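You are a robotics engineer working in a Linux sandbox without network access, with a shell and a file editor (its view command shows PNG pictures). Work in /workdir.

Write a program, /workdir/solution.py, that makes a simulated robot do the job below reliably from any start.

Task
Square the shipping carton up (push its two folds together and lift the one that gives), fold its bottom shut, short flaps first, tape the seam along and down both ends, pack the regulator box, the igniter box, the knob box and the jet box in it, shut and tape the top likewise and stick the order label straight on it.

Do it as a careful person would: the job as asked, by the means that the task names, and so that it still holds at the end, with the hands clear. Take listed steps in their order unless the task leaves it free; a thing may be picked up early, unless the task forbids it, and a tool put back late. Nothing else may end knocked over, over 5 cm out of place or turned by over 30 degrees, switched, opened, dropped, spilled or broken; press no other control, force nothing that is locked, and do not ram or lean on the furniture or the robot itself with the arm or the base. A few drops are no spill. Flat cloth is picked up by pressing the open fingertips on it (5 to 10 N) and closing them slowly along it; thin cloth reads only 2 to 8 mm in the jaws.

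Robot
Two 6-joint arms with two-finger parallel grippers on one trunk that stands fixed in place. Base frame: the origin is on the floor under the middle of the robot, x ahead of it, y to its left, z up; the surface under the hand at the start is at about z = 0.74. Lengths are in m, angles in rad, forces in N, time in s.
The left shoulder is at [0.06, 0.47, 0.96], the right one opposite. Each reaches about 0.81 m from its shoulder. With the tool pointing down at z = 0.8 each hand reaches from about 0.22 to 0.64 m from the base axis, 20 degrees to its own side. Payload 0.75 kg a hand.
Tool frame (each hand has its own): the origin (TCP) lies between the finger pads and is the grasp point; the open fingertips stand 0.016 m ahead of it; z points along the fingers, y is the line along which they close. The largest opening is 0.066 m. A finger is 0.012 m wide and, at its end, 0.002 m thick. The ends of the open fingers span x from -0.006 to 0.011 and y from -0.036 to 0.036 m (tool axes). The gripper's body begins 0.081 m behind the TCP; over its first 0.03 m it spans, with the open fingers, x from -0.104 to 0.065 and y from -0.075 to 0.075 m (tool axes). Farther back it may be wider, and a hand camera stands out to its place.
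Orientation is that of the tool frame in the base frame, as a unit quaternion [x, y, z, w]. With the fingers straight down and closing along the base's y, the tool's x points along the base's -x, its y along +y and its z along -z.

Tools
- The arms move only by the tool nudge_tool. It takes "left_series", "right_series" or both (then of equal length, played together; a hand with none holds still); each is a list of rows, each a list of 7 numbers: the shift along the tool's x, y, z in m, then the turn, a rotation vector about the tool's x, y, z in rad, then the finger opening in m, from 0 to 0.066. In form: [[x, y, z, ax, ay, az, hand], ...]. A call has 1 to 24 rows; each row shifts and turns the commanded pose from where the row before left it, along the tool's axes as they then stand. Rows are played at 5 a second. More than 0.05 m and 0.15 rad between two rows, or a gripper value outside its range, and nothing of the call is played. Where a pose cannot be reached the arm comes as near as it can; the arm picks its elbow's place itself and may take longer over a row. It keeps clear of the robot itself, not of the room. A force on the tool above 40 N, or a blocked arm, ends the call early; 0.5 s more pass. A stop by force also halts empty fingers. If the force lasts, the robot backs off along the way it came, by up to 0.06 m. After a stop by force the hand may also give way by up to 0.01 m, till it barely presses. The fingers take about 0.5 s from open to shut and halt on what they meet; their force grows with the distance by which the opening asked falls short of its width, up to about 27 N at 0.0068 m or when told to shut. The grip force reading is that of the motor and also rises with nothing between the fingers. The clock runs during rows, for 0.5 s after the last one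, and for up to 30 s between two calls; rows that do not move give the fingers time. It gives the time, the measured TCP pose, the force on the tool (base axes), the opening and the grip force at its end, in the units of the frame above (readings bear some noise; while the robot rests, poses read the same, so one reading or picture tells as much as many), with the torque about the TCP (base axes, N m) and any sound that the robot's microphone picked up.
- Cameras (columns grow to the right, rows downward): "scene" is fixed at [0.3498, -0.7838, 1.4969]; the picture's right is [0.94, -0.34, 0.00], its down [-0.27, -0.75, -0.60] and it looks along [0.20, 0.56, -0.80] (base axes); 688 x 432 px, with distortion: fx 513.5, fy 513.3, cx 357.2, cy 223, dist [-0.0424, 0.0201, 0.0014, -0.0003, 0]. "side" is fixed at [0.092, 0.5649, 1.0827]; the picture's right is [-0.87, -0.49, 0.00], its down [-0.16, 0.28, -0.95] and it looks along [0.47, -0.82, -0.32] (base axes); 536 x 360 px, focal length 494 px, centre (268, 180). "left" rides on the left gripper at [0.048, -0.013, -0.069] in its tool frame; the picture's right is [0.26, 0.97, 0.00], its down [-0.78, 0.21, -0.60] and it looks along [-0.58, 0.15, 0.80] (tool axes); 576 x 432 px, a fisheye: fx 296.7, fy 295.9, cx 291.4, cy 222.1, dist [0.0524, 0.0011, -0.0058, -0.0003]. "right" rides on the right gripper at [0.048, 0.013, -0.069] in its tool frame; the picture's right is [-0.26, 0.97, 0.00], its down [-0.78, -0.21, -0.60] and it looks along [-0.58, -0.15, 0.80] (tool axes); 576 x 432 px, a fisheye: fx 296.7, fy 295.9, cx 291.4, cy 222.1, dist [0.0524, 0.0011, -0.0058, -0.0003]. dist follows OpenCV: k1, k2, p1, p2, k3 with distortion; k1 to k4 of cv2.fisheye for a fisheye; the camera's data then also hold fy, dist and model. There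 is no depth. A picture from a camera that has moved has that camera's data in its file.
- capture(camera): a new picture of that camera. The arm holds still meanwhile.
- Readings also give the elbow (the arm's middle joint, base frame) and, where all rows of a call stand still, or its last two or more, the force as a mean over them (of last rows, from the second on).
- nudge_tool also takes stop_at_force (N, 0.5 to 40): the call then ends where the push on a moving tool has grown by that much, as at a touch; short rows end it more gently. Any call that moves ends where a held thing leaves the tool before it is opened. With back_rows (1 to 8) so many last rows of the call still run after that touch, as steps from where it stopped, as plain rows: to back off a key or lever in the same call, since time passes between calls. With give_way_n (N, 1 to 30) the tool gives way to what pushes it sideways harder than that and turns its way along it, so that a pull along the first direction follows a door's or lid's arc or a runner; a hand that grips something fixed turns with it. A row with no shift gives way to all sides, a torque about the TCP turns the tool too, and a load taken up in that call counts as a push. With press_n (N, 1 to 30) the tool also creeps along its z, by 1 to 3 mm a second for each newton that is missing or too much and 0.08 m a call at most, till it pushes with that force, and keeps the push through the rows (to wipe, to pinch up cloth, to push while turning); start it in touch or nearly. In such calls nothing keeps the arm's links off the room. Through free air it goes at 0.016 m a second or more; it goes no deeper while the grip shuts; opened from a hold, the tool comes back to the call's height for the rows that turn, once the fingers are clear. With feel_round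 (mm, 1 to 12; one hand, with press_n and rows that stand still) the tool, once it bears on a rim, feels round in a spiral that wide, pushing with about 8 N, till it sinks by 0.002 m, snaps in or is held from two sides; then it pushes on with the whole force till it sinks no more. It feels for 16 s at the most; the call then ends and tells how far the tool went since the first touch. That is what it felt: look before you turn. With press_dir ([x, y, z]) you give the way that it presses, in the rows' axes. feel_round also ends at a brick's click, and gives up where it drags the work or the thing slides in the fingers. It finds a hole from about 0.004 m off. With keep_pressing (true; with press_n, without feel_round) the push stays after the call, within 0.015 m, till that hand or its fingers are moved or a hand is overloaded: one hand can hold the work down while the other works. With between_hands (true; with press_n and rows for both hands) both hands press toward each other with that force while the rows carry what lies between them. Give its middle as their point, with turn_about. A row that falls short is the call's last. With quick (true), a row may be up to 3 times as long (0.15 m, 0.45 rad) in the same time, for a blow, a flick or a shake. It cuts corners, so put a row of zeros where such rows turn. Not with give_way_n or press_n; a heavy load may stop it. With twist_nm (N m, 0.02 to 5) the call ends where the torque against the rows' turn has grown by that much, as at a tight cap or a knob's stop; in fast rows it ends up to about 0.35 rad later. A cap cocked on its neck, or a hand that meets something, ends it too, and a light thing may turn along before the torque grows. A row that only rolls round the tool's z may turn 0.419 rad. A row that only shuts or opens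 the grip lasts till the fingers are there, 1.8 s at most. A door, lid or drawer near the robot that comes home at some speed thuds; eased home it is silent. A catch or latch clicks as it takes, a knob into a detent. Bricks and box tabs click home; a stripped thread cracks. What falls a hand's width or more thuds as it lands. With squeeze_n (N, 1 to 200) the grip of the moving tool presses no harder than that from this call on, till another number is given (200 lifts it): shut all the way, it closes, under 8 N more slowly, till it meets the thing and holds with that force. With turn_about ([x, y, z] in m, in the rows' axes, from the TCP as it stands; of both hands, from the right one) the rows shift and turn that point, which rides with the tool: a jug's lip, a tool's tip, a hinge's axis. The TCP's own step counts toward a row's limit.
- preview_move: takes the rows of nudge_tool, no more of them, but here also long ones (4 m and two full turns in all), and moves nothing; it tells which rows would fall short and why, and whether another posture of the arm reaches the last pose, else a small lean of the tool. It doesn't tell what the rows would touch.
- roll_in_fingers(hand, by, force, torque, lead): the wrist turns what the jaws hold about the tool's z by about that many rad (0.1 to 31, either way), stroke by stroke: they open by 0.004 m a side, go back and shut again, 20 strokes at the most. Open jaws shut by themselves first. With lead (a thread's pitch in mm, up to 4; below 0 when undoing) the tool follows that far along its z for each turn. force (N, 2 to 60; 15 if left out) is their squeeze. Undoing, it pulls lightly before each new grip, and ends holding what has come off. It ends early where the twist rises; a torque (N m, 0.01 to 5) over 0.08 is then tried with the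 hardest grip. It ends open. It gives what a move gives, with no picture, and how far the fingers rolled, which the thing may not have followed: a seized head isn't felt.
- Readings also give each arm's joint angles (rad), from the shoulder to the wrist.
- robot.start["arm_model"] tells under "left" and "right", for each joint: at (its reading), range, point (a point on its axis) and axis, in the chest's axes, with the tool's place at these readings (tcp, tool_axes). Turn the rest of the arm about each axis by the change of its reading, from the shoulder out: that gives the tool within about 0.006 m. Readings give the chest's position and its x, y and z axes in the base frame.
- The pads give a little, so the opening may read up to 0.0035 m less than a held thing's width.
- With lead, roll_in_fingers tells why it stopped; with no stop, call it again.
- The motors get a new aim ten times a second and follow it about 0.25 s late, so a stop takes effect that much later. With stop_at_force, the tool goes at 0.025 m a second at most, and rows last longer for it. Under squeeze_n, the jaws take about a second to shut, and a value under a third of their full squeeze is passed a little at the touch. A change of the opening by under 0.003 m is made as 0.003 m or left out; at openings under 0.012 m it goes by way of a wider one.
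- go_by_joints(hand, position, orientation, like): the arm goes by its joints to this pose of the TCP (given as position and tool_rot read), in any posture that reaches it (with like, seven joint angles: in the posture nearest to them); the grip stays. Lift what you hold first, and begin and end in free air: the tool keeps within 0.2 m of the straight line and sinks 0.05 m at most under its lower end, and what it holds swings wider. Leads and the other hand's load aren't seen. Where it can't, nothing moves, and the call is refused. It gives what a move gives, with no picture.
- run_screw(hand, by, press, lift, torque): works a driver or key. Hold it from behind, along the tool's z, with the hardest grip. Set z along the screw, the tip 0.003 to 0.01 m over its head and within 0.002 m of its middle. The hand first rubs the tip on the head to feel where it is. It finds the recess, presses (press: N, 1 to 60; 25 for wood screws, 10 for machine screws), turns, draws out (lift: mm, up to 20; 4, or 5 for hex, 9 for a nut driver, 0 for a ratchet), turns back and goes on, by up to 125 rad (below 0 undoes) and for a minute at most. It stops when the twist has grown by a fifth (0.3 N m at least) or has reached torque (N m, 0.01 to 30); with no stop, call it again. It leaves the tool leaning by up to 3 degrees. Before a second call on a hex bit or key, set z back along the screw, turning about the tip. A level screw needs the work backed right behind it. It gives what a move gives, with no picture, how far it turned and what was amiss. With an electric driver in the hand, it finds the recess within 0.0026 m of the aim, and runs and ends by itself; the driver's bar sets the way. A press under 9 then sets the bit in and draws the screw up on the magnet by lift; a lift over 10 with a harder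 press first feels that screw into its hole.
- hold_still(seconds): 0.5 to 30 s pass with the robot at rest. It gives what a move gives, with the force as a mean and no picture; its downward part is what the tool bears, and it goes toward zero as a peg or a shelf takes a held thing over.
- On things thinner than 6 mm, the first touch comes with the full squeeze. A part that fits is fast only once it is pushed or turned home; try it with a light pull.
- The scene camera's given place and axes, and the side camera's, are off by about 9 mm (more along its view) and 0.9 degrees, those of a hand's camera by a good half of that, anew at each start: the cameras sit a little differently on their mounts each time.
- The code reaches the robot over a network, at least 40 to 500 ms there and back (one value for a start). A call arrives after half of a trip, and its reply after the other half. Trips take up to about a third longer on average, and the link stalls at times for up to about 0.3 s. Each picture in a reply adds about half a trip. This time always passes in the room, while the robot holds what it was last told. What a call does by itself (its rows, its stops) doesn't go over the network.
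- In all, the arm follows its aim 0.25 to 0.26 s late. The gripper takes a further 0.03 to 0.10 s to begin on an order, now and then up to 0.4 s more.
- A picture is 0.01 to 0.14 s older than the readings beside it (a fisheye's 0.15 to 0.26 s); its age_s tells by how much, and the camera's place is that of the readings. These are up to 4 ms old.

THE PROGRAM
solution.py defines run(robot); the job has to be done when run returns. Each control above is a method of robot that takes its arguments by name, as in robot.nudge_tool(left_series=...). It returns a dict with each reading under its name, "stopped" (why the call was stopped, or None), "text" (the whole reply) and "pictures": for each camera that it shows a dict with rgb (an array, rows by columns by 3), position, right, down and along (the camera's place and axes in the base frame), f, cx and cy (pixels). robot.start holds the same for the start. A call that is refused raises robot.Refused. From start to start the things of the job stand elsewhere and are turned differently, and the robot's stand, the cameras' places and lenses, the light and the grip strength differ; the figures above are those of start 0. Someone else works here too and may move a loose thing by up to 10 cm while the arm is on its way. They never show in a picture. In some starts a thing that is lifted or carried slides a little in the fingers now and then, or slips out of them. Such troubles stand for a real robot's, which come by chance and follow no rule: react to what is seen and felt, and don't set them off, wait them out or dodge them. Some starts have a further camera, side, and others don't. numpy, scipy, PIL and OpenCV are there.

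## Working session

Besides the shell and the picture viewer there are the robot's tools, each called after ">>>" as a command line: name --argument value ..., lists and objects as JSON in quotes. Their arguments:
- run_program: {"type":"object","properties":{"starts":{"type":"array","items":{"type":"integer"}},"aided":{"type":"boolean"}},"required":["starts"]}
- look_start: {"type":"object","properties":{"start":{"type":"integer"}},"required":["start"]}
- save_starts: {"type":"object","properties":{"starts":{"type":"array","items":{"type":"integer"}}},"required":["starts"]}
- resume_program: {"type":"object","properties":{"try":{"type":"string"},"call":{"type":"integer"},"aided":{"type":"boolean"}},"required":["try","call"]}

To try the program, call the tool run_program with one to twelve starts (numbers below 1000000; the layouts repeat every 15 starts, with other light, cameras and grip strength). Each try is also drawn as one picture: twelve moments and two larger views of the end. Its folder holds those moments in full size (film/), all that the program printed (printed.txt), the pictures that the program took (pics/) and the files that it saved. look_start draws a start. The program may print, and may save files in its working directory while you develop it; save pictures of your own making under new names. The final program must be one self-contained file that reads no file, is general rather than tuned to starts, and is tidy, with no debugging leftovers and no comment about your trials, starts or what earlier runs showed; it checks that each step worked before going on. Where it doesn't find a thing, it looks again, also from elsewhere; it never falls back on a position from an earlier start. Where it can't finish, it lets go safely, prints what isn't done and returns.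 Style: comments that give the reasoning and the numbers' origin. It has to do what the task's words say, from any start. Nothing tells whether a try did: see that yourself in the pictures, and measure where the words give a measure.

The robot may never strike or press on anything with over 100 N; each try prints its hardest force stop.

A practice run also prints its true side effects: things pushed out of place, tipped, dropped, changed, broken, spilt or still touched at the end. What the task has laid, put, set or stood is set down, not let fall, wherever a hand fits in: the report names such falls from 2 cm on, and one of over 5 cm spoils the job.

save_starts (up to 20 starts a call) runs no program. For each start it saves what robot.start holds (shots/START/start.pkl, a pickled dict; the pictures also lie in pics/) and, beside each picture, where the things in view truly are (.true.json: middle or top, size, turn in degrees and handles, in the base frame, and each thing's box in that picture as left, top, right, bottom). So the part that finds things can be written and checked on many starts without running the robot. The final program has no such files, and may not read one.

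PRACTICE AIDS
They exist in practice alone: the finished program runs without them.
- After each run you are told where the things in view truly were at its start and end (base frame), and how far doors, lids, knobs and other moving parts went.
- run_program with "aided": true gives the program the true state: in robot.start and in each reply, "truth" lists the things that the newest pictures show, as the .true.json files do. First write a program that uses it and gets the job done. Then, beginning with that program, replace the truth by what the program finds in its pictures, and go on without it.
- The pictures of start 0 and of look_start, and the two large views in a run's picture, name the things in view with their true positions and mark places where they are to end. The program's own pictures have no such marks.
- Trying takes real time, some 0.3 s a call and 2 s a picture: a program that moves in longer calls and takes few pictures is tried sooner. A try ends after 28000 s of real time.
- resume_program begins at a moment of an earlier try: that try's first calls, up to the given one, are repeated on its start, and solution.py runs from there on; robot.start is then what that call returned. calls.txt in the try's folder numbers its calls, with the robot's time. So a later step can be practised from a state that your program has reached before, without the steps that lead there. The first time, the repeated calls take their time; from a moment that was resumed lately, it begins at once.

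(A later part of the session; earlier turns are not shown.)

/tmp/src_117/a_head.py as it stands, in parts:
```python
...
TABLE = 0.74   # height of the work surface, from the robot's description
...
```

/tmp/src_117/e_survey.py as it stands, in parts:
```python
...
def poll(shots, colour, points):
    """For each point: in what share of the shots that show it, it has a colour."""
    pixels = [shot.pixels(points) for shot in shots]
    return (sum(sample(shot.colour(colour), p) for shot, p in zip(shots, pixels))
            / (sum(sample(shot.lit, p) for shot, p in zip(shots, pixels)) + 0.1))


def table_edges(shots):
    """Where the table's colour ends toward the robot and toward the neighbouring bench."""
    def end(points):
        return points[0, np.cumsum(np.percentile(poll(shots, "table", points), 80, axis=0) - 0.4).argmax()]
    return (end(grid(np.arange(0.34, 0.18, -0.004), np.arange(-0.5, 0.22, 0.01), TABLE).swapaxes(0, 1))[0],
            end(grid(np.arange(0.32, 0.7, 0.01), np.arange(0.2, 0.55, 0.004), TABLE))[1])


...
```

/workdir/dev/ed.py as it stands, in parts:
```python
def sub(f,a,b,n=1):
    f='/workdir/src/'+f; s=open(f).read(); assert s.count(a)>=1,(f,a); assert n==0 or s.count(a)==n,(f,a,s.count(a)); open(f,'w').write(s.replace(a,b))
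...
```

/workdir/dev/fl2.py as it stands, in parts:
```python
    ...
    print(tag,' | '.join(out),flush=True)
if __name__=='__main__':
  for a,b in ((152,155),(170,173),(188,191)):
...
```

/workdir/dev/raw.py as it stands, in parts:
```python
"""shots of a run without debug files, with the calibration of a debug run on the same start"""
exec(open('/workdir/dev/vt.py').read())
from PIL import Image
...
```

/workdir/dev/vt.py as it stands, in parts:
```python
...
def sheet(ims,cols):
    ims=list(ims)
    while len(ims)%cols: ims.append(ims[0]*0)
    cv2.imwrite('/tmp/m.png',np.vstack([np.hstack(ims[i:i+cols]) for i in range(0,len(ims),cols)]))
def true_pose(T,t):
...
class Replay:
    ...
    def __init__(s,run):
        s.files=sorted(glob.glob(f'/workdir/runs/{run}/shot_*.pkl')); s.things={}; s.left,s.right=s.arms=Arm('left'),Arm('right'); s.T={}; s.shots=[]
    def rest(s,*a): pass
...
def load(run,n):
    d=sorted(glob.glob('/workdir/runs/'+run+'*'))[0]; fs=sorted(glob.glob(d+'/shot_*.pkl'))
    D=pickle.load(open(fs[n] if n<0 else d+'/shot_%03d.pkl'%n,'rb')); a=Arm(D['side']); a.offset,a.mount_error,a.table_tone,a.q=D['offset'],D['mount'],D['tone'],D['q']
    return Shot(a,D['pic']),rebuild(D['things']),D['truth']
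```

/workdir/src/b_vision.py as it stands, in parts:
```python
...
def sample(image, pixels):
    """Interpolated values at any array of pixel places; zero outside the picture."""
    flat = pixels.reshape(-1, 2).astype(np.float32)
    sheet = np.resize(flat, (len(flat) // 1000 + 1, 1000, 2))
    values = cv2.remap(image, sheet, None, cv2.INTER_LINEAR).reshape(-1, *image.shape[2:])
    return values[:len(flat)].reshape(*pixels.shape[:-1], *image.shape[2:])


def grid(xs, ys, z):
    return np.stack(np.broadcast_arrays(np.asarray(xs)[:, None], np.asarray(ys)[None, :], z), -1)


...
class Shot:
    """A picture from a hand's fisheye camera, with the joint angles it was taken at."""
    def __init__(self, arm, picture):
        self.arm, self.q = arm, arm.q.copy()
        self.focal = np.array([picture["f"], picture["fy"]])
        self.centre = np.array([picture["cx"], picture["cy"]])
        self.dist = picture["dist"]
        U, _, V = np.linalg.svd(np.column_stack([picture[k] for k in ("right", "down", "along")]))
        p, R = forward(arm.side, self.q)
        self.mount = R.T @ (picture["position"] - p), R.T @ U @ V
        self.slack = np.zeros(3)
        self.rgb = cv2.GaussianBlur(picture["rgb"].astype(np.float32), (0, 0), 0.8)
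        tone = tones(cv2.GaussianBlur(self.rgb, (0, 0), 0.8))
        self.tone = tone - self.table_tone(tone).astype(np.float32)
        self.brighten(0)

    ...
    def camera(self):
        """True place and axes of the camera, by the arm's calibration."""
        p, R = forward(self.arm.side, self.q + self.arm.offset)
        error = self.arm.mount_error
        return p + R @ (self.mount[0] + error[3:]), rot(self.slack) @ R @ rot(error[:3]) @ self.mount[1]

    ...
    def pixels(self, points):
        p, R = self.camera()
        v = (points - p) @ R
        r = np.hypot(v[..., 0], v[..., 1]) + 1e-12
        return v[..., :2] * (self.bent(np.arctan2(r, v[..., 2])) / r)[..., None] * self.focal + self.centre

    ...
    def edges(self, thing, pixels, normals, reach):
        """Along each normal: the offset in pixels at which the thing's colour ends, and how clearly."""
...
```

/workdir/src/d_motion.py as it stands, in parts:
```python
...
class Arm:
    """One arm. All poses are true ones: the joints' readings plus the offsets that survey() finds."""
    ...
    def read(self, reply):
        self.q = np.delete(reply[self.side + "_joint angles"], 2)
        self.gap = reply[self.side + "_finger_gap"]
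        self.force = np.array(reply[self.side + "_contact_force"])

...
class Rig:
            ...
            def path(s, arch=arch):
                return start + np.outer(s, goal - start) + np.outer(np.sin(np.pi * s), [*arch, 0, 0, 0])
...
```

```bash
cd /workdir && sed -n 20,125p src/b_vision.py; cat > /tmp/edge.py <<'E'
exec(open('/workdir/dev/vt.py').read())
import sys
np.set_printoptions(linewidth=250,suppress=True)
def survey_shots(run):
    d='/workdir/runs/'+run
    things,rest,arms=pickle.load(open(d+'/state_0.pkl','rb'))
    A={}
    for s in arms:
        a=Arm(s['side']); a.offset,a.mount_error,a.table_tone=s['offset'],s['mount_error'],s['table_tone']; A[a.side]=a
    out=[]
    for n in range(1,15):
        D=pickle.load(open(d+'/shot_%03d.pkl'%n,'rb')); a=A[D['side']]; a.q=D['q']
        out.append(Shot(a,D['pic']))
    return out,rest
if __name__=='__main__':
  for run in sys.argv[1:]:
    shots,rest=survey_shots(run)
    print(run,rest['front'],rest['edge'],table_edges(shots))
    P=grid(np.arange(0.7, 0.1, -0.002), np.arange(0.6, -0.7, -0.002), TABLE)
    v=poll(shots,'table',P)
    rgb=sum(np.stack([sample(s.rgb[...,c].astype(np.float32)*s.lit,s.pixels(P)) for c in range(3)],-1) for s in shots)/(sum(sample(s.lit,s.pixels(P)) for s in shots)+0.1)[...,None]
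    im=np.vstack([np.clip(rgb[...,::-1],0,255).astype(np.uint8),np.repeat((v*255).clip(0,255).astype(np.uint8)[...,None],3,-1)])
    cv2.imwrite('/tmp/m.png',im)
    pts=grid(np.arange(0.34, 0.18, -0.004), np.arange(-0.5, 0.22, 0.01), TABLE).swapaxes(0, 1)
    v=poll(shots,'table',pts)
    for p in (80,50,30): print(p,(np.percentile(v,p,axis=0)*100).round().astype(int))
E
python3 /tmp/edge.py 146_start1078
```

```text
    return values[:len(flat)].reshape(*pixels.shape[:-1], *image.shape[2:])


def grid(xs, ys, z):
    return np.stack(np.broadcast_arrays(np.asarray(xs)[:, None], np.asarray(ys)[None, :], z), -1)


# Colours as log ratios (R/G, G/B) less those of the table top, which takes out the
# light and the camera's cast, each with the distance it may stray off that hue.
COLOURS = {"card": (0.18, 0.16, 0.07), "tape": (0.37, 0.70, 0.13), "paper": (-0.05, -0.18, 0.07),
           "blue": (-0.22, -0.50, 0.12), "red": (0.65, 0.07, 0.13), "green": (-0.36, 0.09, 0.12),
           "yellow": (0.12, 0.58, 0.10)}


class Shot:
    """A picture from a hand's fisheye camera, with the joint angles it was taken at."""

    def __init__(self, arm, picture):
        self.arm, self.q = arm, arm.q.copy()
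        self.focal = np.array([picture["f"], picture["fy"]])
        self.centre = np.array([picture["cx"], picture["cy"]])
        self.dist = picture["dist"]
        U, _, V = np.linalg.svd(np.column_stack([picture[k] for k in ("right", "down", "along")]))
        p, R = forward(arm.side, self.q)
        self.mount = R.T @ (picture["position"] - p), R.T @ U @ V
        self.slack = np.zeros(3)
        self.rgb = cv2.GaussianBlur(picture["rgb"].astype(np.float32), (0, 0), 0.8)
        tone = tones(cv2.GaussianBlur(self.rgb, (0, 0), 0.8))
        self.tone = tone - self.table_tone(tone).astype(np.float32)
        self.brighten(0)

    def brighten(self, by):
        """Raise the log brightness, and tell what is lit: the robot has less than 0.4 of the table's brightness."""
        self.tone[..., 2] += by
        self.lit, self.maps = soft((self.tone[..., 2] + 0.9) / 0.08), {}

    def table_tone(self, tone):
        """Tone of the table top, the brightest yellowish surface in the working area."""
        seen = sample(tone, self.pixels(grid(np.arange(0.31, 0.62, 0.005), np.arange(-0.6, 0.25, 0.005), TABLE)))
        seen = seen[seen[..., 2] > 3.5]   # Darker than 30 of 255, a pixel's hue is mere grain.
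        known = self.arm.table_tone
        if known is not None:
            seen = seen[np.linalg.norm(seen[:, :2] - known[:2], axis=1) < 0.1]
            if len(seen) < 300:
                return np.append(known[:2], np.percentile(tone[..., 2], 95))
        if not len(seen):
            raise Trouble("the table is not in view")
        green = seen[:, 2] - np.maximum(seen[:, 0], 0)
        found = np.median(seen[green >= np.percentile(green, 85 if known is None else 50)], axis=0)
        if known is None:
            self.arm.table_tone = found
        return found

    def camera(self):
        """True place and axes of the camera, by the arm's calibration."""
        p, R = forward(self.arm.side, self.q + self.arm.offset)
        error = self.arm.mount_error
        return p + R @ (self.mount[0] + error[3:]), rot(self.slack) @ R @ rot(error[:3]) @ self.mount[1]

    def bent(self, angle):
        """The fisheye law of cv2.fisheye; beyond 85 degrees its polynomial no longer holds."""
        k, a = self.dist, np.minimum(angle**2, 2.2)
        return angle * (1 + a * (k[0] + a * (k[1] + a * (k[2] + a * k[3]))))

    def pixels(self, points):
        p, R = self.camera()
        v = (points - p) @ R
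        r = np.hypot(v[..., 0], v[..., 1]) + 1e-12
        return v[..., :2] * (self.bent(np.arctan2(r, v[..., 2])) / r)[..., None] * self.focal + self.centre

    def rays(self, pixels):
        m = (pixels - self.centre) / self.focal
        r = np.linalg.norm(m, axis=-1, keepdims=True) + 1e-12
        angles = np.linspace(0, 1.6, 200)
        a = np.interp(r, self.bent(angles), angles)
        return np.concatenate([m / r * np.sin(a), np.cos(a)], -1) @ self.camera()[1].T

    def colour(self, name):
        """For each pixel, how surely (0 to 1) it has this colour."""
        if name not in self.maps:
            a, b, bright = np.moveaxis(self.tone, -1, 0)
            if name == "table":
                like = soft((0.07 - np.hypot(a, b)) / 0.012) * soft((bright + 0.7) / 0.08)
            else:
                ca, cb, stray = COLOURS[name]
                size = np.hypot(ca, cb)
                along, off = (a * ca + b * cb) / size**2, np.abs(a * cb - b * ca) / size
                floor = {"paper": -0.45, "tape": -1.8}.get(name, -1.3)   # the least log brightness that it has in shade
                like = (soft((along - 0.5) / 0.1) * soft((stray * (1 + 0.5 * np.maximum(along, 0)) - off) / 0.015)
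                        * soft((bright - floor) / 0.08))
            self.maps[name] = like.astype(np.float32)
        return self.maps[name]

    def share(self, name, points):
        """Of those points that the robot does not hide: the share with this colour, and their count."""
        pixels = self.pixels(points)
        seen = sample(self.lit, pixels) > 0.5
        return (sample(self.colour(name), pixels)[seen] > 0.5).mean() if seen.any() else 0.0, seen.sum()

    def silhouette(self, rim):
        """The mask of all faces, given by the pixels along their edges."""
        mask = np.zeros(self.lit.shape, np.uint8)
        for face in np.round(np.clip(rim, -2000, 2000) * 8).astype(np.int32):
            cv2.fillPoly(mask, [face.reshape(-1, 2)], 255, shift=3)
        return cv2.morphologyEx(mask, cv2.MORPH_CLOSE, np.ones((9, 9)))   # The slots between flaps do not show.

146_start1078 0.17999999999999988 0.2760000000000001 (np.float64(0.17999999999999988), np.float64(0.2760000000000001))
80 [93 95 97 98 98 98 98 98 98 98 98 98 98 98 98 98 98 98 98 98 95 74 54 48 46 47 47 46 46 46 45 44 43 42 42 42 42 42 42 42 42]
50 [73 75 86 87 92 95 95 95 97 97 97 97 97 97 97 97 97 97 97 97 90 63 48 44 42 43 42 42 41 42 40 38 37 38 37 37 37 36 37 37 36]
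30 [ 0  0  8 41 61 74 80 86 94 96 96 96 96 96 96 96 96 96 96 95 87 57 44 40 39 38 39 39 39 38 37 35 35 34 34 34 34 33 33 33 33]
```

View /tmp/m.png

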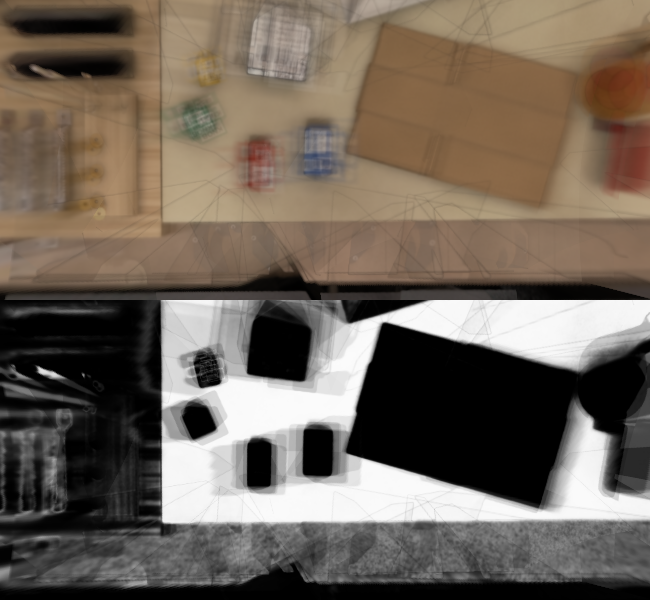

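```bash
cd /workdir && cat > /tmp/edge2.py <<'E'
__name__='x'
exec(open('/tmp/edge.py').read())
import glob
runs=[os.path.basename(os.path.dirname(f)) for f in sorted(glob.glob('/workdir/runs/*/state_0.pkl')) if os.path.exists(os.path.dirname(f)+'/shot_014.pkl')]
print(len(runs))
seen=set(); out={}
for run in runs[::-1]:
    st=run.split('start')[1]
    if st in seen: continue
    try: shots,rest=survey_shots(run)
    except Exception as e: continue
    seen.add(st)
    a=grid(np.arange(0.34, 0.18, -0.004), np.arange(-0.5, 0.22, 0.01), TABLE).swapaxes(0, 1)
    b=grid(np.arange(0.32, 0.7, 0.01), np.arange(0.2, 0.55, 0.004), TABLE)
    out[run]=(rest['front'],rest['edge'],poll(shots,'table',a),poll(shots,'table',b))
pickle.dump(out,open('/tmp/edges.pkl','wb'))
print(len(out))
E
time python3 /tmp/edge2.py; cat > /tmp/edge3.py <<'E'
import pickle,numpy as np
np.set_printoptions(linewidth=250,suppress=True)
out=pickle.load(open('/tmp/edges.pkl','rb'))
xs,ys=np.arange(0.34, 0.18, -0.004),np.arange(0.2, 0.55, 0.004)
for run,(f,e,a,b) in sorted(out.items(),key=lambda kv:int(kv[0].split('start')[1])%15):
    r=[]
    for v,ax in ((a,xs),(b,ys)):
        p=np.percentile(v,80,axis=0)
        k=np.cumsum(p-0.4).argmax(); th=(p.max()+p.min())/2; k2=np.cumsum(p-th).argmax(); k3=np.cumsum(p-0.75*p.max()).argmax()
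        r.append(f"{ax[k]:.3f} {ax[k2]:.3f} {ax[k3]:.3f} in {p[:k2+1].min():.2f}/{np.median(p[:k2+1]):.2f} out {p[k2+3:].max() if k2+3<len(p) else -1:.2f}")
    print(int(run.split('start')[1])%15,run,' | '.join(r))
E
python3 /tmp/edge3.py
```

```text
142
103
0 142_start1065 0.308 0.308 0.308 in 0.91/0.98 out 0.01 | 0.268 0.268 0.264 in 0.44/0.80 out 0.14
0 121_start1035 0.304 0.308 0.308 in 0.94/0.97 out 0.25 | 0.268 0.264 0.264 in 0.85/0.86 out 0.29
0 116_start1005 0.304 0.308 0.308 in 0.92/0.98 out 0.33 | 0.268 0.268 0.268 in 0.80/0.94 out 0.47
0 111_start60 0.308 0.308 0.308 in 0.88/0.96 out 0.32 | 0.268 0.268 0.264 in 0.57/0.86 out 0.34
0 111_start30 0.304 0.308 0.308 in 0.93/0.95 out 0.08 | 0.264 0.264 0.264 in 0.84/0.86 out 0.19
0 110_start45 0.304 0.308 0.308 in 0.91/0.98 out 0.22 | 0.264 0.264 0.264 in 0.86/0.89 out 0.29
0 109_start15 0.308 0.308 0.308 in 0.93/0.98 out 0.14 | 0.268 0.268 0.268 in 0.87/0.90 out 0.18
0 064_start0 0.304 0.308 0.308 in 0.91/0.98 out 0.21 | 0.268 0.268 0.264 in 0.71/0.92 out 0.25
1 142_start1066 0.264 0.268 0.268 in 0.82/0.90 out 0.05 | 0.468 0.468 0.260 in 0.14/0.75 out 0.17
1 135_start1036 0.264 0.268 0.268 in 0.82/0.89 out 0.03 | 0.468 0.468 0.260 in 0.14/0.74 out 0.24
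1 111_start46 0.264 0.264 0.264 in 0.79/0.92 out 0.13 | 0.464 0.464 0.276 in 0.21/0.84 out 0.20
1 109_start31 0.264 0.264 0.268 in 0.68/0.93 out 0.23 | 0.468 0.468 0.280 in 0.31/0.84 out 0.19
1 103_start16 0.264 0.264 0.264 in 0.78/0.91 out 0.21 | 0.468 0.468 0.272 in 0.22/0.84 out 0.21
1 100_start1 0.264 0.264 0.264 in 0.74/0.95 out 0.21 | 0.468 0.468 0.280 in 0.35/0.86 out 0.20
2 142_start1067 0.256 0.260 0.260 in 0.78/0.96 out 0.19 | 0.320 0.316 0.316 in 0.80/0.94 out 0.20
2 127_start1037 0.256 0.260 0.260 in 0.76/0.96 out 0.22 | 0.320 0.320 0.316 in 0.59/0.93 out 0.21
2 111_start47 0.256 0.256 0.260 in 0.67/0.95 out 0.27 | 0.320 0.320 0.316 in 0.72/0.93 out 0.26
2 109_start32 0.256 0.256 0.260 in 0.67/0.94 out 0.29 | 0.320 0.320 0.316 in 0.71/0.93 out 0.27
2 103_start2 0.256 0.256 0.260 in 0.65/0.94 out 0.23 | 0.320 0.316 0.316 in 0.72/0.92 out 0.20
2 103_start17 0.256 0.260 0.260 in 0.72/0.96 out 0.33 | 0.316 0.316 0.316 in 0.76/0.92 out 0.28
3 146_start1068 0.256 0.256 0.256 in 0.74/0.93 out 0.24 | 0.372 0.372 0.368 in 0.52/0.86 out 0.27
3 127_start1038 0.256 0.256 0.260 in 0.53/0.89 out 0.14 | 0.368 0.368 0.364 in 0.64/0.83 out 0.07
3 121_start1023 0.252 0.256 0.256 in 0.75/0.93 out 0.29 | 0.368 0.368 0.364 in 0.65/0.85 out 0.30
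3 111_start48 0.256 0.256 0.256 in 0.74/0.94 out 0.22 | 0.368 0.368 0.368 in 0.76/0.89 out 0.22
3 109_start33 0.256 0.256 0.260 in 0.65/0.87 out 0.19 | 0.368 0.368 0.364 in 0.57/0.79 out 0.09
3 103_start18 0.256 0.256 0.256 in 0.76/0.95 out 0.29 | 0.372 0.372 0.368 in 0.64/0.89 out 0.17
3 100_start3 0.256 0.256 0.260 in 0.46/0.77 out 0.05 | 0.368 0.368 0.364 in 0.43/0.76 out 0.03
4 146_start1069 0.316 0.316 0.320 in 0.67/0.97 out 0.19 | 0.368 0.368 0.368 in 0.82/0.94 out 0.08
4 127_start1039 0.316 0.316 0.320 in 0.61/0.98 out 0.20 | 0.368 0.368 0.364 in 0.68/0.97 out 0.11
4 116_start1009 0.316 0.316 0.320 in 0.70/0.98 out 0.24 | 0.372 0.368 0.368 in 0.90/0.97 out 0.11
4 111_start49 0.316 0.320 0.320 in 0.96/0.98 out 0.23 | 0.368 0.368 0.368 in 0.90/0.97 out 0.14
4 109_start34 0.180 0.316 0.320 in 0.69/0.98 out 0.46 | 0.372 0.368 0.368 in 0.91/0.97 out 0.17
4 103_start19 0.316 0.316 0.320 in 0.67/0.98 out 0.36 | 0.368 0.368 0.368 in 0.77/0.97 out 0.14
5 146_start1070 0.252 0.252 0.252 in 0.84/0.96 out 0.18 | 0.316 0.316 0.316 in 0.74/0.96 out 0.26
5 127_start1040 0.252 0.252 0.252 in 0.73/0.87 out 0.32 | 0.316 0.316 0.312 in 0.71/0.95 out 0.25
5 121_start1025 0.252 0.252 0.252 in 0.82/0.91 out 0.13 | 0.316 0.316 0.316 in 0.76/0.95 out 0.19
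5 111_start50 0.248 0.252 0.252 in 0.87/0.96 out 0.27 | 0.316 0.316 0.312 in 0.70/0.97 out 0.21
5 110_start35 0.252 0.252 0.252 in 0.72/0.87 out 0.03 | 0.312 0.312 0.312 in 0.88/0.94 out 0.22
5 100_start5 0.248 0.252 0.252 in 0.81/0.97 out 0.38 | 0.316 0.316 0.316 in 0.95/0.98 out 0.32
6 146_start1071 0.264 0.264 0.264 in 0.83/0.97 out 0.08 | 0.368 0.368 0.360 in 0.55/0.79 out 0.08
6 127_start1041 0.264 0.264 0.264 in 0.88/0.95 out 0.19 | 0.368 0.368 0.360 in 0.58/0.85 out 0.11
6 121_start1026 0.260 0.260 0.264 in 0.59/0.96 out 0.20 | 0.368 0.368 0.364 in 0.51/0.89 out 0.12
6 111_start51 0.260 0.264 0.264 in 0.84/0.98 out 0.26 | 0.368 0.368 0.364 in 0.60/0.90 out 0.13
6 110_start36 0.264 0.264 0.264 in 0.89/0.96 out 0.23 | 0.368 0.368 0.364 in 0.61/0.84 out 0.11
6 103_start21 0.264 0.264 0.264 in 0.87/0.97 out 0.22 | 0.368 0.368 0.364 in 0.63/0.91 out 0.12
6 100_start6 0.264 0.264 0.264 in 0.84/0.96 out 0.04 | 0.368 0.364 0.360 in 0.66/0.79 out 0.09
7 146_start1072 0.264 0.264 0.264 in 0.71/0.94 out 0.12 | 0.416 0.416 0.412 in 0.65/0.92 out 0.08
7 127_start1042 0.264 0.264 0.264 in 0.45/0.85 out 0.01 | 0.416 0.412 0.408 in 0.58/0.76 out 0.02
7 121_start1027 0.260 0.264 0.264 in 0.79/0.97 out 0.27 | 0.420 0.420 0.420 in 0.83/0.97 out 0.18
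7 111_start52 0.264 0.264 0.264 in 0.57/0.87 out 0.07 | 0.420 0.416 0.412 in 0.67/0.86 out 0.06
7 110_start37 0.264 0.264 0.264 in 0.73/0.96 out 0.22 | 0.420 0.420 0.416 in 0.65/0.96 out 0.19
7 109_start22 0.260 0.260 0.264 in 0.65/0.96 out 0.23 | 0.420 0.420 0.420 in 0.75/0.97 out 0.22
8 146_start1073 0.320 0.320 0.320 in 0.90/0.94 out 0.25 | 0.368 0.368 0.364 in 0.58/0.93 out 0.07
8 142_start1058 0.320 0.320 0.320 in 0.89/0.97 out 0.24 | 0.368 0.368 0.368 in 0.76/0.97 out 0.12
8 127_start1043 0.316 0.320 0.320 in 0.92/0.96 out 0.32 | 0.368 0.368 0.368 in 0.77/0.97 out 0.12
8 121_start1028 0.316 0.320 0.320 in 0.87/0.94 out 0.34 | 0.368 0.368 0.364 in 0.72/0.95 out 0.17
8 111_start53 0.316 0.320 0.320 in 0.93/0.96 out 0.16 | 0.368 0.368 0.364 in 0.72/0.96 out 0.09
8 110_start38 0.320 0.320 0.320 in 0.87/0.92 out 0.03 | 0.368 0.368 0.360 in 0.56/0.89 out 0.06
8 103_start23 0.316 0.316 0.320 in 0.66/0.96 out 0.27 | 0.372 0.372 0.368 in 0.54/0.97 out 0.08
8 063_start8 0.316 0.316 0.320 in 0.62/0.92 out 0.04 | 0.368 0.368 0.360 in 0.48/0.89 out 0.03
9 146_start1074 0.228 0.260 0.260 in 0.65/0.95 out 0.43 | 0.368 0.368 0.364 in 0.70/0.95 out 0.26
9 146_start1059 0.256 0.260 0.260 in 0.78/0.95 out 0.22 | 0.368 0.364 0.364 in 0.85/0.96 out 0.18
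9 127_start1044 0.260 0.260 0.260 in 0.68/0.86 out 0.04 | 0.364 0.364 0.364 in 0.74/0.90 out 0.09
9 121_start1029 0.256 0.260 0.260 in 0.77/0.95 out 0.19 | 0.368 0.368 0.364 in 0.62/0.97 out 0.18
9 111_start54 0.256 0.260 0.260 in 0.65/0.90 out 0.25 | 0.364 0.364 0.364 in 0.77/0.92 out 0.11
9 110_start39 0.260 0.260 0.260 in 0.71/0.95 out 0.24 | 0.368 0.368 0.364 in 0.55/0.96 out 0.16
9 103_start24 0.256 0.260 0.260 in 0.67/0.84 out 0.34 | 0.364 0.364 0.364 in 0.75/0.84 out 0.14
9 100_start9 0.256 0.260 0.260 in 0.76/0.94 out 0.30 | 0.368 0.364 0.364 in 0.83/0.96 out 0.21
10 146_start1075 0.256 0.256 0.256 in 0.54/0.78 out 0.09 | 0.364 0.364 0.240 in 0.44/0.63 out 0.06
10 142_start1060 0.248 0.256 0.256 in 0.75/0.94 out 0.41 | 0.368 0.368 0.364 in 0.61/0.86 out 0.16
10 127_start1045 0.252 0.256 0.256 in 0.78/0.95 out 0.32 | 0.364 0.364 0.364 in 0.75/0.87 out 0.12
10 121_start1030 0.256 0.256 0.260 in 0.66/0.94 out 0.23 | 0.364 0.364 0.364 in 0.75/0.82 out 0.12
10 116_start1000 0.252 0.256 0.256 in 0.78/0.91 out 0.24 | 0.368 0.368 0.364 in 0.50/0.85 out 0.14
10 110_start40 0.256 0.256 0.256 in 0.65/0.88 out 0.20 | 0.368 0.368 0.364 in 0.50/0.77 out 0.08
10 109_start25 0.256 0.256 0.260 in 0.68/0.93 out 0.31 | 0.368 0.368 0.364 in 0.48/0.84 out 0.12
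10 100_start10 0.256 0.256 0.260 in 0.70/0.92 out 0.25 | 0.368 0.368 0.364 in 0.59/0.84 out 0.12
11 146_start1076 0.264 0.264 0.268 in 0.59/0.77 out 0.11 | 0.268 0.268 0.268 in 0.79/0.90 out 0.18
11 142_start1061 0.260 0.264 0.264 in 0.77/0.96 out 0.27 | 0.272 0.272 0.272 in 0.75/0.93 out 0.27
11 127_start1046 0.264 0.264 0.268 in 0.49/0.73 out 0.19 | 0.268 0.268 0.268 in 0.72/0.89 out 0.21
11 121_start1031 0.264 0.264 0.268 in 0.66/0.81 out 0.15 | 0.272 0.272 0.272 in 0.80/0.91 out 0.20
11 110_start41 0.264 0.268 0.268 in 0.66/0.77 out 0.10 | 0.268 0.268 0.268 in 0.82/0.90 out 0.20
11 110_start26 0.260 0.264 0.264 in 0.86/0.97 out 0.33 | 0.272 0.272 0.268 in 0.73/0.96 out 0.28
11 100_start11 0.264 0.264 0.268 in 0.53/0.78 out 0.03 | 0.268 0.268 0.268 in 0.78/0.89 out 0.18
12 146_start1077 0.256 0.256 0.260 in 0.69/0.92 out 0.19 | 0.364 0.364 0.360 in 0.62/0.89 out 0.06
12 142_start1062 0.256 0.256 0.260 in 0.71/0.94 out 0.23 | 0.364 0.364 0.364 in 0.75/0.91 out 0.11
12 135_start1047 0.256 0.256 0.260 in 0.61/0.93 out 0.16 | 0.368 0.368 0.364 in 0.62/0.95 out 0.08
12 121_start1032 0.256 0.260 0.260 in 0.62/0.84 out 0.01 | 0.364 0.364 0.356 in 0.48/0.70 out 0.03
12 110_start42 0.256 0.256 0.260 in 0.62/0.92 out 0.21 | 0.368 0.368 0.368 in 0.79/0.94 out 0.13
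12 109_start27 0.256 0.256 0.260 in 0.62/0.91 out 0.08 | 0.368 0.368 0.364 in 0.53/0.87 out 0.04
12 100_start12 0.260 0.260 0.260 in 0.66/0.87 out 0.03 | 0.368 0.364 0.360 in 0.63/0.75 out 0.04
13 146_start1078 0.180 0.256 0.256 in 0.74/0.98 out 0.47 | 0.276 0.276 0.276 in 0.83/0.96 out 0.40
13 142_start1063 0.256 0.256 0.260 in 0.59/0.96 out 0.20 | 0.276 0.276 0.276 in 0.80/0.83 out 0.23
13 121_start1033 0.256 0.260 0.260 in 0.83/0.97 out 0.34 | 0.276 0.276 0.276 in 0.73/0.90 out 0.24
13 118_start1018 0.256 0.260 0.260 in 0.92/0.98 out 0.27 | 0.276 0.276 0.276 in 0.74/0.97 out 0.27
13 116_start1003 0.256 0.260 0.260 in 0.89/0.98 out 0.31 | 0.276 0.276 0.272 in 0.62/0.87 out 0.21
13 110_start43 0.256 0.260 0.260 in 0.83/0.95 out 0.20 | 0.276 0.276 0.272 in 0.63/0.81 out 0.22
13 109_start28 0.260 0.260 0.260 in 0.78/0.91 out 0.01 | 0.276 0.276 0.272 in 0.43/0.76 out 0.26
13 100_start13 0.256 0.260 0.260 in 0.93/0.98 out 0.20 | 0.276 0.276 0.276 in 0.77/0.96 out 0.24
14 142_start1064 0.260 0.260 0.260 in 0.75/0.98 out 0.26 | 0.368 0.368 0.364 in 0.53/0.97 out 0.25
14 121_start1034 0.260 0.260 0.260 in 0.83/0.95 out 0.26 | 0.364 0.364 0.364 in 0.79/0.96 out 0.24
14 111_start44 0.260 0.260 0.260 in 0.73/0.95 out 0.24 | 0.364 0.364 0.364 in 0.75/0.93 out 0.18
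14 109_start29 0.260 0.260 0.260 in 0.79/0.95 out 0.33 | 0.364 0.364 0.364 in 0.74/0.93 out 0.24
14 062_start14 0.260 0.260 0.260 in 0.84/0.94 out 0.20 | 0.364 0.364 0.364 in 0.74/0.91 out 0.17
real	0m26.261s
user	0m21.878s
sys	0m0.788s
```

```bash
cd /workdir && python3 - <<'E'
exec(open('/workdir/dev/ed.py').read())
sub('e_survey.py','''    """Where the table's colour ends toward the robot and toward the neighbouring bench."""
    def end(points):
        return points[0, np.cumsum(np.percentile(poll(shots, "table", points), 80, axis=0) - 0.4).argmax()]
''','''    """Where the table's colour ends toward the robot and toward the neighbouring bench.
    In a warm light the floor looks half like the table, so the end is taken midway between the two levels."""
    def end(points):
        shares = np.percentile(poll(shots, "table", points), 80, axis=0)
        return points[0, np.cumsum(shares - (shares.max() + shares.min()) / 2).argmax()]
''')
E
cat src/f_erect.py; RUN=146_start1072 dev/lg '' 200 2>/dev/null | grep -n -A45 "^STEP 3" | cut -c1-150 | tail -50
```

```text
# ------------------------------------------------------ erecting the carton
# The joints give by about 1 mm for each newton, so a hand presses by aiming beyond what it touches.

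PIVOT = np.array([0.405, -0.12, 0])   # where the carton is turned: clear of the feeder and the robot
COURSE = 142                          # the seam's heading at which both arms reach all round


def stop_pose(place, lean, tilt, gap):
    """The left hand as a stop behind the left fold. Its lower fingertip stands on the table,
    the upper one keeps the fold from riding up. 'lean' brings the wrist toward the robot."""
    u = heading(place[2])
    R = frame((left_of(u) * sin(lean) - Z * cos(lean)) * cos(tilt) + u * sin(tilt), -u)
    return tipped(level(place, TABLE - 0.003) - u * (HALF_LONG + 0.004) - left_of(u) * 0.02, R, gap + 0.002, -u)


def lifter_pose(place, angle, squeeze):
    """The right fingertips against the right fold, which swings up about the end of the lower wall.
    Past the top they move down that wall, or they would slide over the fold."""
    u, drop = heading(place[2]), np.interp(angle, (70, 108), (0, 0.045))
    fold = level(place, TABLE - 0.004) + u * HALF_LONG + (u * cos(angle) + Z * sin(angle)) * 2 * HALF_SHORT
    return tipped(fold - u * squeeze - left_of(u) * 0.02 - Z * drop, frame(-Z * cos(5) - u * sin(5), -u))


def opened(place):
    """The tube after squaring at a place. The stop has shoved its lower wall out by 3 cm."""
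    return lying_tube(place + heading(place[2]) * 0.03, 90)


def raising_spot(rig):
    """Where the tube is stood up. Its far corner sweeps 0.14 m to the left of that and has to miss the feeder."""
    return np.array([PIVOT[0], min(PIVOT[1], rig.things["label"].solid()[..., 1].min() - 0.18), 0])


def raising_ways(rig, tube, side):
    """Ways to take the lying tube by its upper near flap and swing it onto its far end, as options for choose().
    The hand's bulk is on the right (side 1) or on the left (-1)."""
    u, angle = tube.axes[:, 0], tube.pose[3]
    v, w, origin = left_of(u), u * cos(angle) + Z * sin(angle), tube.centre + Z * 0.002
    # The tube is 0.168 high and, with its flaps, 0.272 long; the jaws take the flap 18 mm deep.
    middle, grip, spot = origin + w * 0.084, origin + w * 0.168 - v * 0.118, raising_spot(rig)
    corners = np.array([origin + v * 0.136, origin - v * 0.136, origin + v * 0.136 + w * 0.168]) - middle
    for pitch, yaw in product((22, 32), (25, 35, 15, 45, 55)):
        R, poses = frame(v * cos(yaw) - u * sin(yaw), Z, u * side), []
        for tip in range(0, 91, 10):
            M = turn(-u, tip)   # Half way round, its lowest edge is 3 cm off the table.
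            centre = level(middle + (spot - middle) * tip / 90, TABLE - (corners @ M[2]).min() + 0.03 * sin(2 * tip))
            poses.append((centre + M @ (grip - middle) + Z * 0.002 * cos(2 * tip), turn(-u, max(pitch, tip)) @ R))
        poses = [offset(poses[0], Z * 0.08, 0.05), offset(poses[0], back=0.05)] + poses
        # With its wrist much nearer to the shoulder, the arm would meet itself.
        if np.linalg.norm(offset(poses[1], back=HAND)[0] - SHOULDER["right"]) > 0.15:
            yield pitch / 50 + abs(yaw - 25) / 100 + (side < 0) / 2, poses, poses


def squaring_lean(rig, place):
    """The left hand's lean for squaring the carton at a place, or None if the hands cannot work there."""
    others = np.concatenate([rig.fixed[1:], rig.things["label"].solid(), rig.things["tape gun"].solid()])
    rim = np.pad(flat_carton(place).rim()[..., ::4, :].reshape(-1, 3), ((0, 0), (0, 1)))
    lift = [lifter_pose(place, 2, -0.015)] + [lifter_pose(place, a, 0) for a in (30, 60, 90, 108)]

    def raisable(miss):   # How far the tube is shoved along while it opens is known to 16 mm only.
        tube = opened(place + heading(place[2]) * miss)
        return any(rig.right.postures(through(way, 0.03, 0.15)) for _, way, _ in raising_ways(rig, tube, 1))

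    for lean in (0, -12, 12):
        stop = [stop_pose(place, lean, 30, OPEN), stop_pose(place, lean, 52, 0)]
        balls = np.vstack([hand_balls(stop[0], OPEN), hand_balls(stop[1], 0), hand_balls(lift[0], 0), rim])
        if (place[0] > rig.front + 0.06 and clearance(balls, others) > 0.008
                and rig.left.reaches(through([offset(stop[0], Z * 0.06)] + stop, 0.05, 0.15))
                and rig.right.postures(lift) and all(map(raisable, (0, 0.016, -0.016)))):
            return lean
    return None


def squaring_place(rig):
    """Where the carton lies, if it can be squared there; else the nearest place that leaves room for a miss."""
    now = rig.things["carton"].pose
    if squaring_lean(rig, now) is not None:
        return now
    courses = now[2], -72, -78, -84, -90
    places = np.array(list(product(np.arange(0.37, 0.5, 0.015), np.arange(-0.25, 0, 0.015), courses)))
    error = np.diag([0.012, 0.012, 3])   # by which a slide may miss its goal
    misses = np.vstack([np.zeros(3), error, -error])
    for place in sorted(places, key=lambda p: np.linalg.norm((p - now) * [1, 1, 0.003])):
        if all(squaring_lean(rig, place + miss) is not None for miss in misses):
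            return place
    raise Trouble("there is no room to square the carton")


def sliding_ways(place, goal, spot):
    """Ways to press the open fingertips on a spot of the flat carton and take it to a goal."""
    M = turn(Z, goal[2] - place[2])
    point, target = (level(pose, TABLE) + turn(Z, pose[2]) @ spot for pose in (place, goal))
    target += (target - point) * 0.005 / max(np.linalg.norm(target - point), 0.005)   # Friction holds the hand back.
    for lean, course in product((0, 15, 30, 45), range(0, 360, 30)):
        start = tipped(point, frame(heading(course) * sin(lean) - Z * cos(lean), heading(course + 90)))
        end = tipped(target, M @ start[1])
        poses = [offset(start, Z * 0.05), start, end, offset(end, Z * 0.05)]
        yield lean / 30, poses, poses


def slide(rig, carton, goal):
    """Slide the flat carton toward a goal. Turning it takes both hands, so where the left one
    cannot yet reach, the right one only brings it nearer."""
    place, (left, right) = carton.pose, rig.arms
    # The left hand presses on the near left flap and the right one on the right wall, 2 to 4 mm "into" the table.
    ways = {arm: [way for way in sliding_ways(place, goal, spot) if arm.reaches(through(way[1], 0.05))]
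            for arm, spot in ((left, (-0.075, -0.085, -0.004)), (right, (0.2, 0, 0.002)))}
    if not all(ways.values()):
        nearer = level(goal) + (heading(goal[2]) - heading(place[2])) * HALF_SHORT + Y * 0.025
        goal = np.append(nearer[:2], place[2])
        ways = {right: sliding_ways(place, goal, (HALF_SHORT, 0, -0.002))}
    ways = {arm: rig.approach(arm, options, OPEN) for arm, options in ways.items()}
    for leg, step in ((1, 0.004), (2, 0.005), (3, 0.008)):
        rig.go({arm: way[leg] for arm, way in ways.items()}, step, touching=ways)
    carton.pose = goal.copy()


def square_up(rig):
    """Push the folds together and lift the right one, which gives, well past the square: card springs back."""
    left, right = rig.arms
    carton = rig.things["carton"]
    for _ in range(4):
        sight(rig, right, carton)
        lean = squaring_lean(rig, carton.pose)
        log("squaring at", carton.pose, lean)  #D
        if lean is not None:
            break
        slide(rig, carton, squaring_place(rig))
    else:
        raise Trouble("the carton cannot be slid within reach")
    place, u = carton.pose, carton.axes[:, 0]
    starts = {left: offset(stop_pose(place, lean, 30, OPEN), -u * 0.016), right: lifter_pose(place, 2, -0.015)}
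    for arm, gap in ((left, OPEN), (right, 0)):
        rig.approach(arm, [(0, [offset(starts[arm], Z * 0.06), starts[arm]], None)], gap)
    rig.go({arm: offset(pose, Z * 0.014) for arm, pose in starts.items()}, exact=True)
    rig.go(starts, 0.004, touching=rig.arms)
    rig.go({left: stop_pose(place, lean, 30, OPEN), right: lifter_pose(place, 2, 0)}, 0.004, touching=rig.arms)
    rig.go({right: lifter_pose(place, 2, 0.026)}, 0.004, touching=[right])
    # The arc starts from where the fold has really come to. The fingers lift it by friction,
    # with 22 N at first; once it has begun to give, a light push does.
    slack = u * ((right.pose[0] - lifter_pose(place, 2, 0)[0]) @ u)
    log("slack", slack @ u)  #D

    def swing(angles, squeeze):
        rig.follow({right: [offset(lifter_pose(place, a, squeeze(a)), slack) for a in angles]}, [right])
        rig.state(angles[-1])  #D

    for push in (0.035, 0.05, 0.06):   # harder each time that it does not give
        swing(range(3, 25), lambda a: np.interp(a, (3, 5, 12, 24), (0.026, push, push, 0.012)))
        # If the carton has risen whole, still folded, it holds the hand 7 mm farther off the arc.
        log("lag", round((right.pose[0] - right.aim[0]) @ u * 1000, 1))  #D
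        if (right.pose[0] - right.aim[0]) @ u < 0.016:
            break
        swing(range(24, 1, -2), lambda a: 0.016)
    else:
        raise Trouble("the fold does not give")
    for gap, tilt in zip(np.linspace(0.055, 0, 6), np.linspace(33, 52, 6)):   # The stop makes way for the rising wall.
        left.grip = gap
        rig.go({left: stop_pose(place, lean, tilt, gap)}, 0.003, touching=[left])
    swing(range(26, 109, 2), lambda a: 0.008)
    rig.call("hold_still", seconds=12)   # The folds set the more, the longer they are held.
    # The fingertips leave steeply, or they would drag the carton along.
    rig.shift({right: u * 0.07 + Z * 0.06}, step=0.004, touching=[right])
    rig.state("back")  #D
    rig.shift({right: u * 0.05 + Z * 0.05, left: Z * 0.1 - u * 0.08})
    rig.things["carton"] = opened(place)


def squared(rig):
    """Whether the tube stays open far enough for a hand to take its upper flap."""
    place = rig.things["carton"].pose
    carton, _ = examine(rig, *[lying_tube(place, angle) for angle in (90, 74, 58, 42, 3)])
    if carton.pose[3] < 20:
        rig.things["carton"] = flat_carton(carton.pose[:3])
    return carton.pose[3] >= 20


def stand_up(rig):
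    """Stand the tube on its far end. Its bottom flaps, which lay toward the robot, then point up."""
    arm, carton = rig.right, rig.things["carton"]
    # The hand's other roll is in reserve for a tube that has turned while it opened.
    poses = rig.approach(arm, [*raising_ways(rig, carton, 1), *raising_ways(rig, carton, -1)], 0.05)
    rig.go({arm: poses[1]}, exact=True)
    rig.go({arm: poses[2]}, 0.01, exact=True)
    rig.jaws({arm: 0.015})
    arm.grip, arm.held = 0, carton
    rig.follow({arm: through(poses[2:], 0.012, 0.05)}, [arm])
    rig.state()  #D
    rig.release(arm, 0.03)
    rig.go({arm: offset(arm.aim, back=0.07)})
    rig.things["carton"] = Carton(False, raising_spot(rig), carton.pose[2] + 180)


def stands(rig):
    """Whether the tube is seen standing, squared or askew, rather than lying."""
    carton = rig.things["carton"]
    if isinstance(carton, Carton):
        guesses = [carton, carton.altered(3, 75), carton.altered(3, 60), lying_tube(carton.pose[:3] - [0, 0, 180], 90)]
    else:
        guesses = [carton, Carton(False, raising_spot(rig), carton.pose[2] + 180)]
    return isinstance(examine(rig, *guesses)[0], Carton)


def taping_spot(_rig):
    """The right shoulder bears the tape gun only up to 0.62 m out. From here both ends of the seam need 0.58."""
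    return np.array([0.39, -0.085, 0])


def packing_spot(rig):
    """As far to the left as the feeder allows, for the sake of the left arm's reach."""
    for y in np.arange(-0.035, -0.1, -0.004):
        rim = Carton(False, (0.39, y), COURSE).rim().reshape(-1, 3)
        if clearance(np.pad(rim, ((0, 0), (0, 1))), rig.things["label"].solid()) > 0.012:
            break
    return np.array([0.39, y, 0])


def carry(rig, spot):
    """Take the carton by its near long flap and bring it to a spot. If it has to be turned, it is lifted for that."""
    arm, carton, goal, options = rig.right, rig.things["carton"], spot(rig), []
    stages = [(goal, COURSE, 0.002), (goal, COURSE, -0.002)]
    if abs(wrap(COURSE - carton.pose[2])) > 20:
        stages[:1] = (carton.pose, carton.pose[2], 0.015), (PIVOT, COURSE, 0.015), (goal, COURSE, 0.015)
    rise = Z * cos(carton.pose[6]) + carton.v * sin(carton.pose[6])
    for lean, side in product((0, 15, 30, 45), (1, -1)):
        grip = (carton.at(0, -0.087, -0.002) + rise * 0.061,
                frame(carton.t * sin(lean) - rise * cos(lean), carton.v * side - rise * (rise @ carton.v) * side))
        poses = [offset(grip, Z * 0.02, 0.06), grip]
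        for centre, course, up in stages:
            M = turn(Z, course - carton.pose[2])
            poses.append((level(centre, up) + M @ (grip[0] - level(carton.pose)), M @ grip[1]))
        options.append((lean / 100, poses, poses))
    poses = rig.approach(arm, options, 0.05)
    rig.go({arm: poses[1]}, 0.01, exact=True)
    rig.grasp(arm, carton, 0.001, 0.006)   # The pads give, so 3.5 mm of card read as less.
    rig.follow({arm: through(poses[1:-1], 0.01, 0.06)})
    rig.go({arm: poses[-1]}, 0.005, touching=[arm])
    rig.release(arm, 0.04)
    rig.go({arm: offset(arm.aim, Z * 0.02, 0.06)})
    carton.pose[:3] = *goal[:2], COURSE


def stands_at(rig, spot):
    """Whether the carton stands at a spot, to within what the arms' reach has to spare."""
    carton = rig.things["carton"]
    carton, _ = examine(rig, carton, carton.altered(3, carton.pose[3] - 10))
    return np.linalg.norm(level(carton.pose) - spot(rig)) < 0.018 and abs(wrap(carton.pose[2] - COURSE)) < 6


def realign(rig):
    """Where a mishap has shoved the carton off the taping spot, bring it back: by its near flap if that is open,
    else slid between the fingertips of both hands, set on its end walls. Returns the carton."""
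    carton = rig.things["carton"]
    miss = np.append((taping_spot(rig) - carton.centre)[:2], wrap(COURSE - carton.pose[2]))

    def moved(share):
        return carton.altered(slice(3), carton.pose[:3] + miss * share)

    def pose(arm, key):
        """Keys: the share of the way, how far the fingertips stand off the wall, and their height over the top."""
        now = moved(key[0])
        out = now.t * arm.sign
        point = now.at((HALF_LONG + CARD + key[1]) * arm.sign, 0, key[2])
        return arm.eased(tipped(point, frame(-out * sin(12) - Z * cos(12), now.v, -out)))

    # The fingers are 12 mm wide, so they press with about 10 N.
    keys = (0, 0.02, -0.025), (0, -0.004, -0.025), (1, -0.004, -0.025), (1, 0.02, -0.025), (1, 0.02, 0.05)
    if np.linalg.norm(miss[:2]) < 0.02 and abs(miss[2]) < 10:
        return carton
    log("REALIGN", miss)  #D
    if carton.pose[6] < 20:
        carry(rig, taping_spot)
        return examine(rig, carton)[0]
    if not all(arm.postures(through([pose(arm, key) for key in keys], 0.03, 0.15)) for arm in rig.arms):
        return carton
    hover(rig, rig.arms, pose, keys, OPEN)
    for key in keys[1:]:
        rig.go({arm: pose(arm, key) for arm in rig.arms}, 0.005, rig.arms)
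    return examine(rig, moved(1))[0]


def turn_over(rig):
    """Clamp two opposite upright edges in the open jaws and roll the carton over about that diagonal."""
    carton = realign(rig)
    corner, inward = carton.t * 0.124 + carton.v * 0.089, -unit(carton.t + carton.v)   # half the outer measures
    # It is gripped 0.095 over the table; for the roll it is raised until its corners, 0.18 out, pass freely.
    start, middle, end = level(carton.pose, 0.835), np.array([0.41, -0.06, 0.965]), level(PIVOT, 0.832)
    swing = 138 - carton.pose[2]   # At this heading both wrists can roll a half turn.
    # Middle of the grip, swing, roll, the hands' pitch and how far they stand off; they press 11 mm beyond the edges.
    keys = [(start + Z * 0.1, 0, 0, 25, 0.06), (start, 0, 0, 25, 0.03), (start, 0, 0, 25, -0.011),
            (start + Z * 0.02, 0, 0, 25, -0.011), (middle, swing, 0, 0, -0.011), (middle, swing, 90, 0, -0.011),
            (middle, swing, 180, 0, -0.011), (end + Z * 0.04, swing, 180, -25, -0.011), (end, swing, 180, -25, -0.011),
            (end, swing, 180, -25, 0.03), (end + Z * 0.09, swing, 180, -25, 0.07)]
    counts = 5, 8, 5, 10, 15, 15, 12, 8, 4, 4

    def pose(arm, centre, swing, roll, pitch, off):
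        M, n = turn(Z, swing) @ turn(unit(corner), -roll), inward * arm.sign
        R = M @ frame(n * cos(pitch) - Z * sin(pitch), left_of(n), -Z)
        # A square edge sinks half the opening deep between the fingers.
        return tipped(centre + M @ (corner * arm.sign + n * (OPEN / 2 - off)), R)

    legs = {arm: [[pose(arm, *[x + (y - x) * s for x, y in zip(a, b)]) for s in np.linspace(0, 1, count + 1)]
                  for a, b, count in zip(keys, keys[1:], counts)] for arm in rig.arms}
    for arm in rig.arms:
        rig.approach(arm, [(0, sum(legs[arm], []), None)], OPEN)
    rig.go({arm: legs[arm][0][-1] for arm in rig.arms}, exact=True)
    for i in range(1, len(counts)):
        rig.follow({arm: legs[arm][i][1:] for arm in rig.arms}, rig.arms if i < 9 else ())
        rig.state(i)  #D
    rig.things["carton"] = Carton(True, end, bearing(turn(unit(corner), 180) @ carton.t) + swing)


def is_upright(rig):
    """Whether the carton fits better with its open end up than with its taped end up."""
    carton = rig.things["carton"]
    other = Carton(not carton.upright, carton.pose, carton.pose[2], 90, [90 * carton.upright] * 4)
    return examine(rig, carton, other)[0].upright


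209:STEP 3 stand it bottom up
210-travel right [0.9 -0.2 2.5 2.7 0.5 -0.9] [0 0 0] 0.03
211-355 r [0.296 -0.151 1.005] miss [-1 -2 0] [-1 0 0] F [4 4 -1] g 49.9
212-357 r [0.295 -0.146 0.921] miss [-2 3 -4] [0 1 0] F [2 0 3] g 49.9
213-358 r [0.297 -0.15 0.93] miss [0 -1 4] [0 -1 0] F [2 5 -5] g 49.9
214-361 r [0.323 -0.109 0.907] miss [2 0 -3] [0 1 0] F [-3 -4 2] g 49.9
215-362 r [0.321 -0.108 0.911] miss [-1 0 1] [0 0 0] F [5 4 -3] g 49.9
216-jaws [('r', 15.6)]
217-374 r [0.487 -0.113 0.999] miss [-2 5 7] [1 0 0] F [-7 -2 4] g 2.3
218-jaws [('r', 30.4)]
219-377 r [0.485 -0.175 1.031] miss [-4 0 -1] [0 1 0] F [2 2 -3] g 30.4
220-travel left [0.9 0.3 1.1 0.3 1.4 -0.2] [0 0 0] 0.025
221-379 l [0.338 0.062 1.096] miss [-1 3 0] [0 0 0] F [0 -1 -4] g 66.0
222-shot 33 left [0.86 0.25 1.15 0.28 1.41 -0.21]
223-travel right [0.2 -0.2 1.7 0.5 1.6 -0.6] [0 -0.2 0] 0.004
224-386 r [0.346 -0.304 1.091] miss [3 0 -3] [0 0 0] F [1 1 2] g 66.0
225-shot 34 right [0.22 -0.16 1.75 0.47 1.55 -0.6]
226- locate carton [0.67 216] [0.401 -0.109 89.507 87.28 1.546 1.472 3.395 -2.321] moved [-3.914 10.751 -0.02]
227- locate carton [0.58 177] [0.405 -0.12 89.528 75 0 0 0 0] moved [0 0 0]
228- locate carton [0.39 126] [0.405 -0.12 89.528 60 0 0 0 0] moved [0 0 0]
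229- locate carton [0.42 128] [0.405 -0.12 -90.472 90] moved [0 0 0]
230- scores [111 0 0 0]
231- flaps [88 1 2 60 -2]
232-SAVED 3 146_start1072 call 167
233-STEP 4 place it for taping
234-MISHAP the right hand cannot reach
235-jaws [('l', 66.0)]
236-jaws [('r', 66.0)]
237-396 l [0.335 0.062 1.122] miss [-1 1 9] [-1 0 0] F [-2 2 -4] g 66.0
238-399 l [0.337 0.081 1.173] miss [3 -2 -5] [0 0 0] F [-5 6 -8] g 66.0
239-400 l [0.337 0.081 1.173] miss [0 0 0] [0 0 0] F [-3 2 -2] g 66.0
240-401 r [0.345 -0.305 1.096] miss [0 0 -1] [0 0 0] F [-5 0 -5] g 66.0
241-404 r [0.352 -0.33 1.149] miss [2 1 0] [0 0 0] F [-5 0 -5] g 66.0
242-405 r [0.352 -0.33 1.149] miss [0 -1 0] [0 0 0] F [-5 0 -4] g 66.0
243-travel left [-0.1 -0.5 1.7 0 1.3 0] [0 0 0] 0.132
244-409 l [0.365 0.504 1.19] miss [-2 1 -7] [-1 1 0] F [4 0 3] g 66.0
245-travel right [-0.1 -0.5 1.7 0 1.3 0] [0 0 0] 0.126
246-412 r [0.365 -0.49 1.201] miss [-3 1 0] [0 -1 0] F [3 0 4] g 66.0
247-travel left [0.9 0.2 1.2 0.3 1.4 -0.2] [0 0 0] 0.056
248-416 l [0.334 0.069 1.096] miss [-2 -1 1] [1 0 0] F [-4 6 -4] g 66.0
249-shot 35 left [0.86 0.23 1.19 0.27 1.41 -0.22]
250-travel right [0.3 -0.2 1.7 0.5 1.5 -0.6] [0 0 0] 0.061
251-422 r [0.342 -0.294 1.091] miss [1 -1 -1] [0 0 0] F [2 0 3] g 66.0
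252-shot 36 right [0.27 -0.16 1.74 0.44 1.55 -0.57]
253- locate carton [0.81 256] [0.399 -0.109 89.603 87.923 1.18 2.565 60.048 -1.417] moved [-0.707 -0.271 0.318]
254- locate carton [0.75 237] [0.399 -0.108 89.581 87.092 1.134 2.633 59.992 -1.093] moved [-0.97 0.985 0.297]
```

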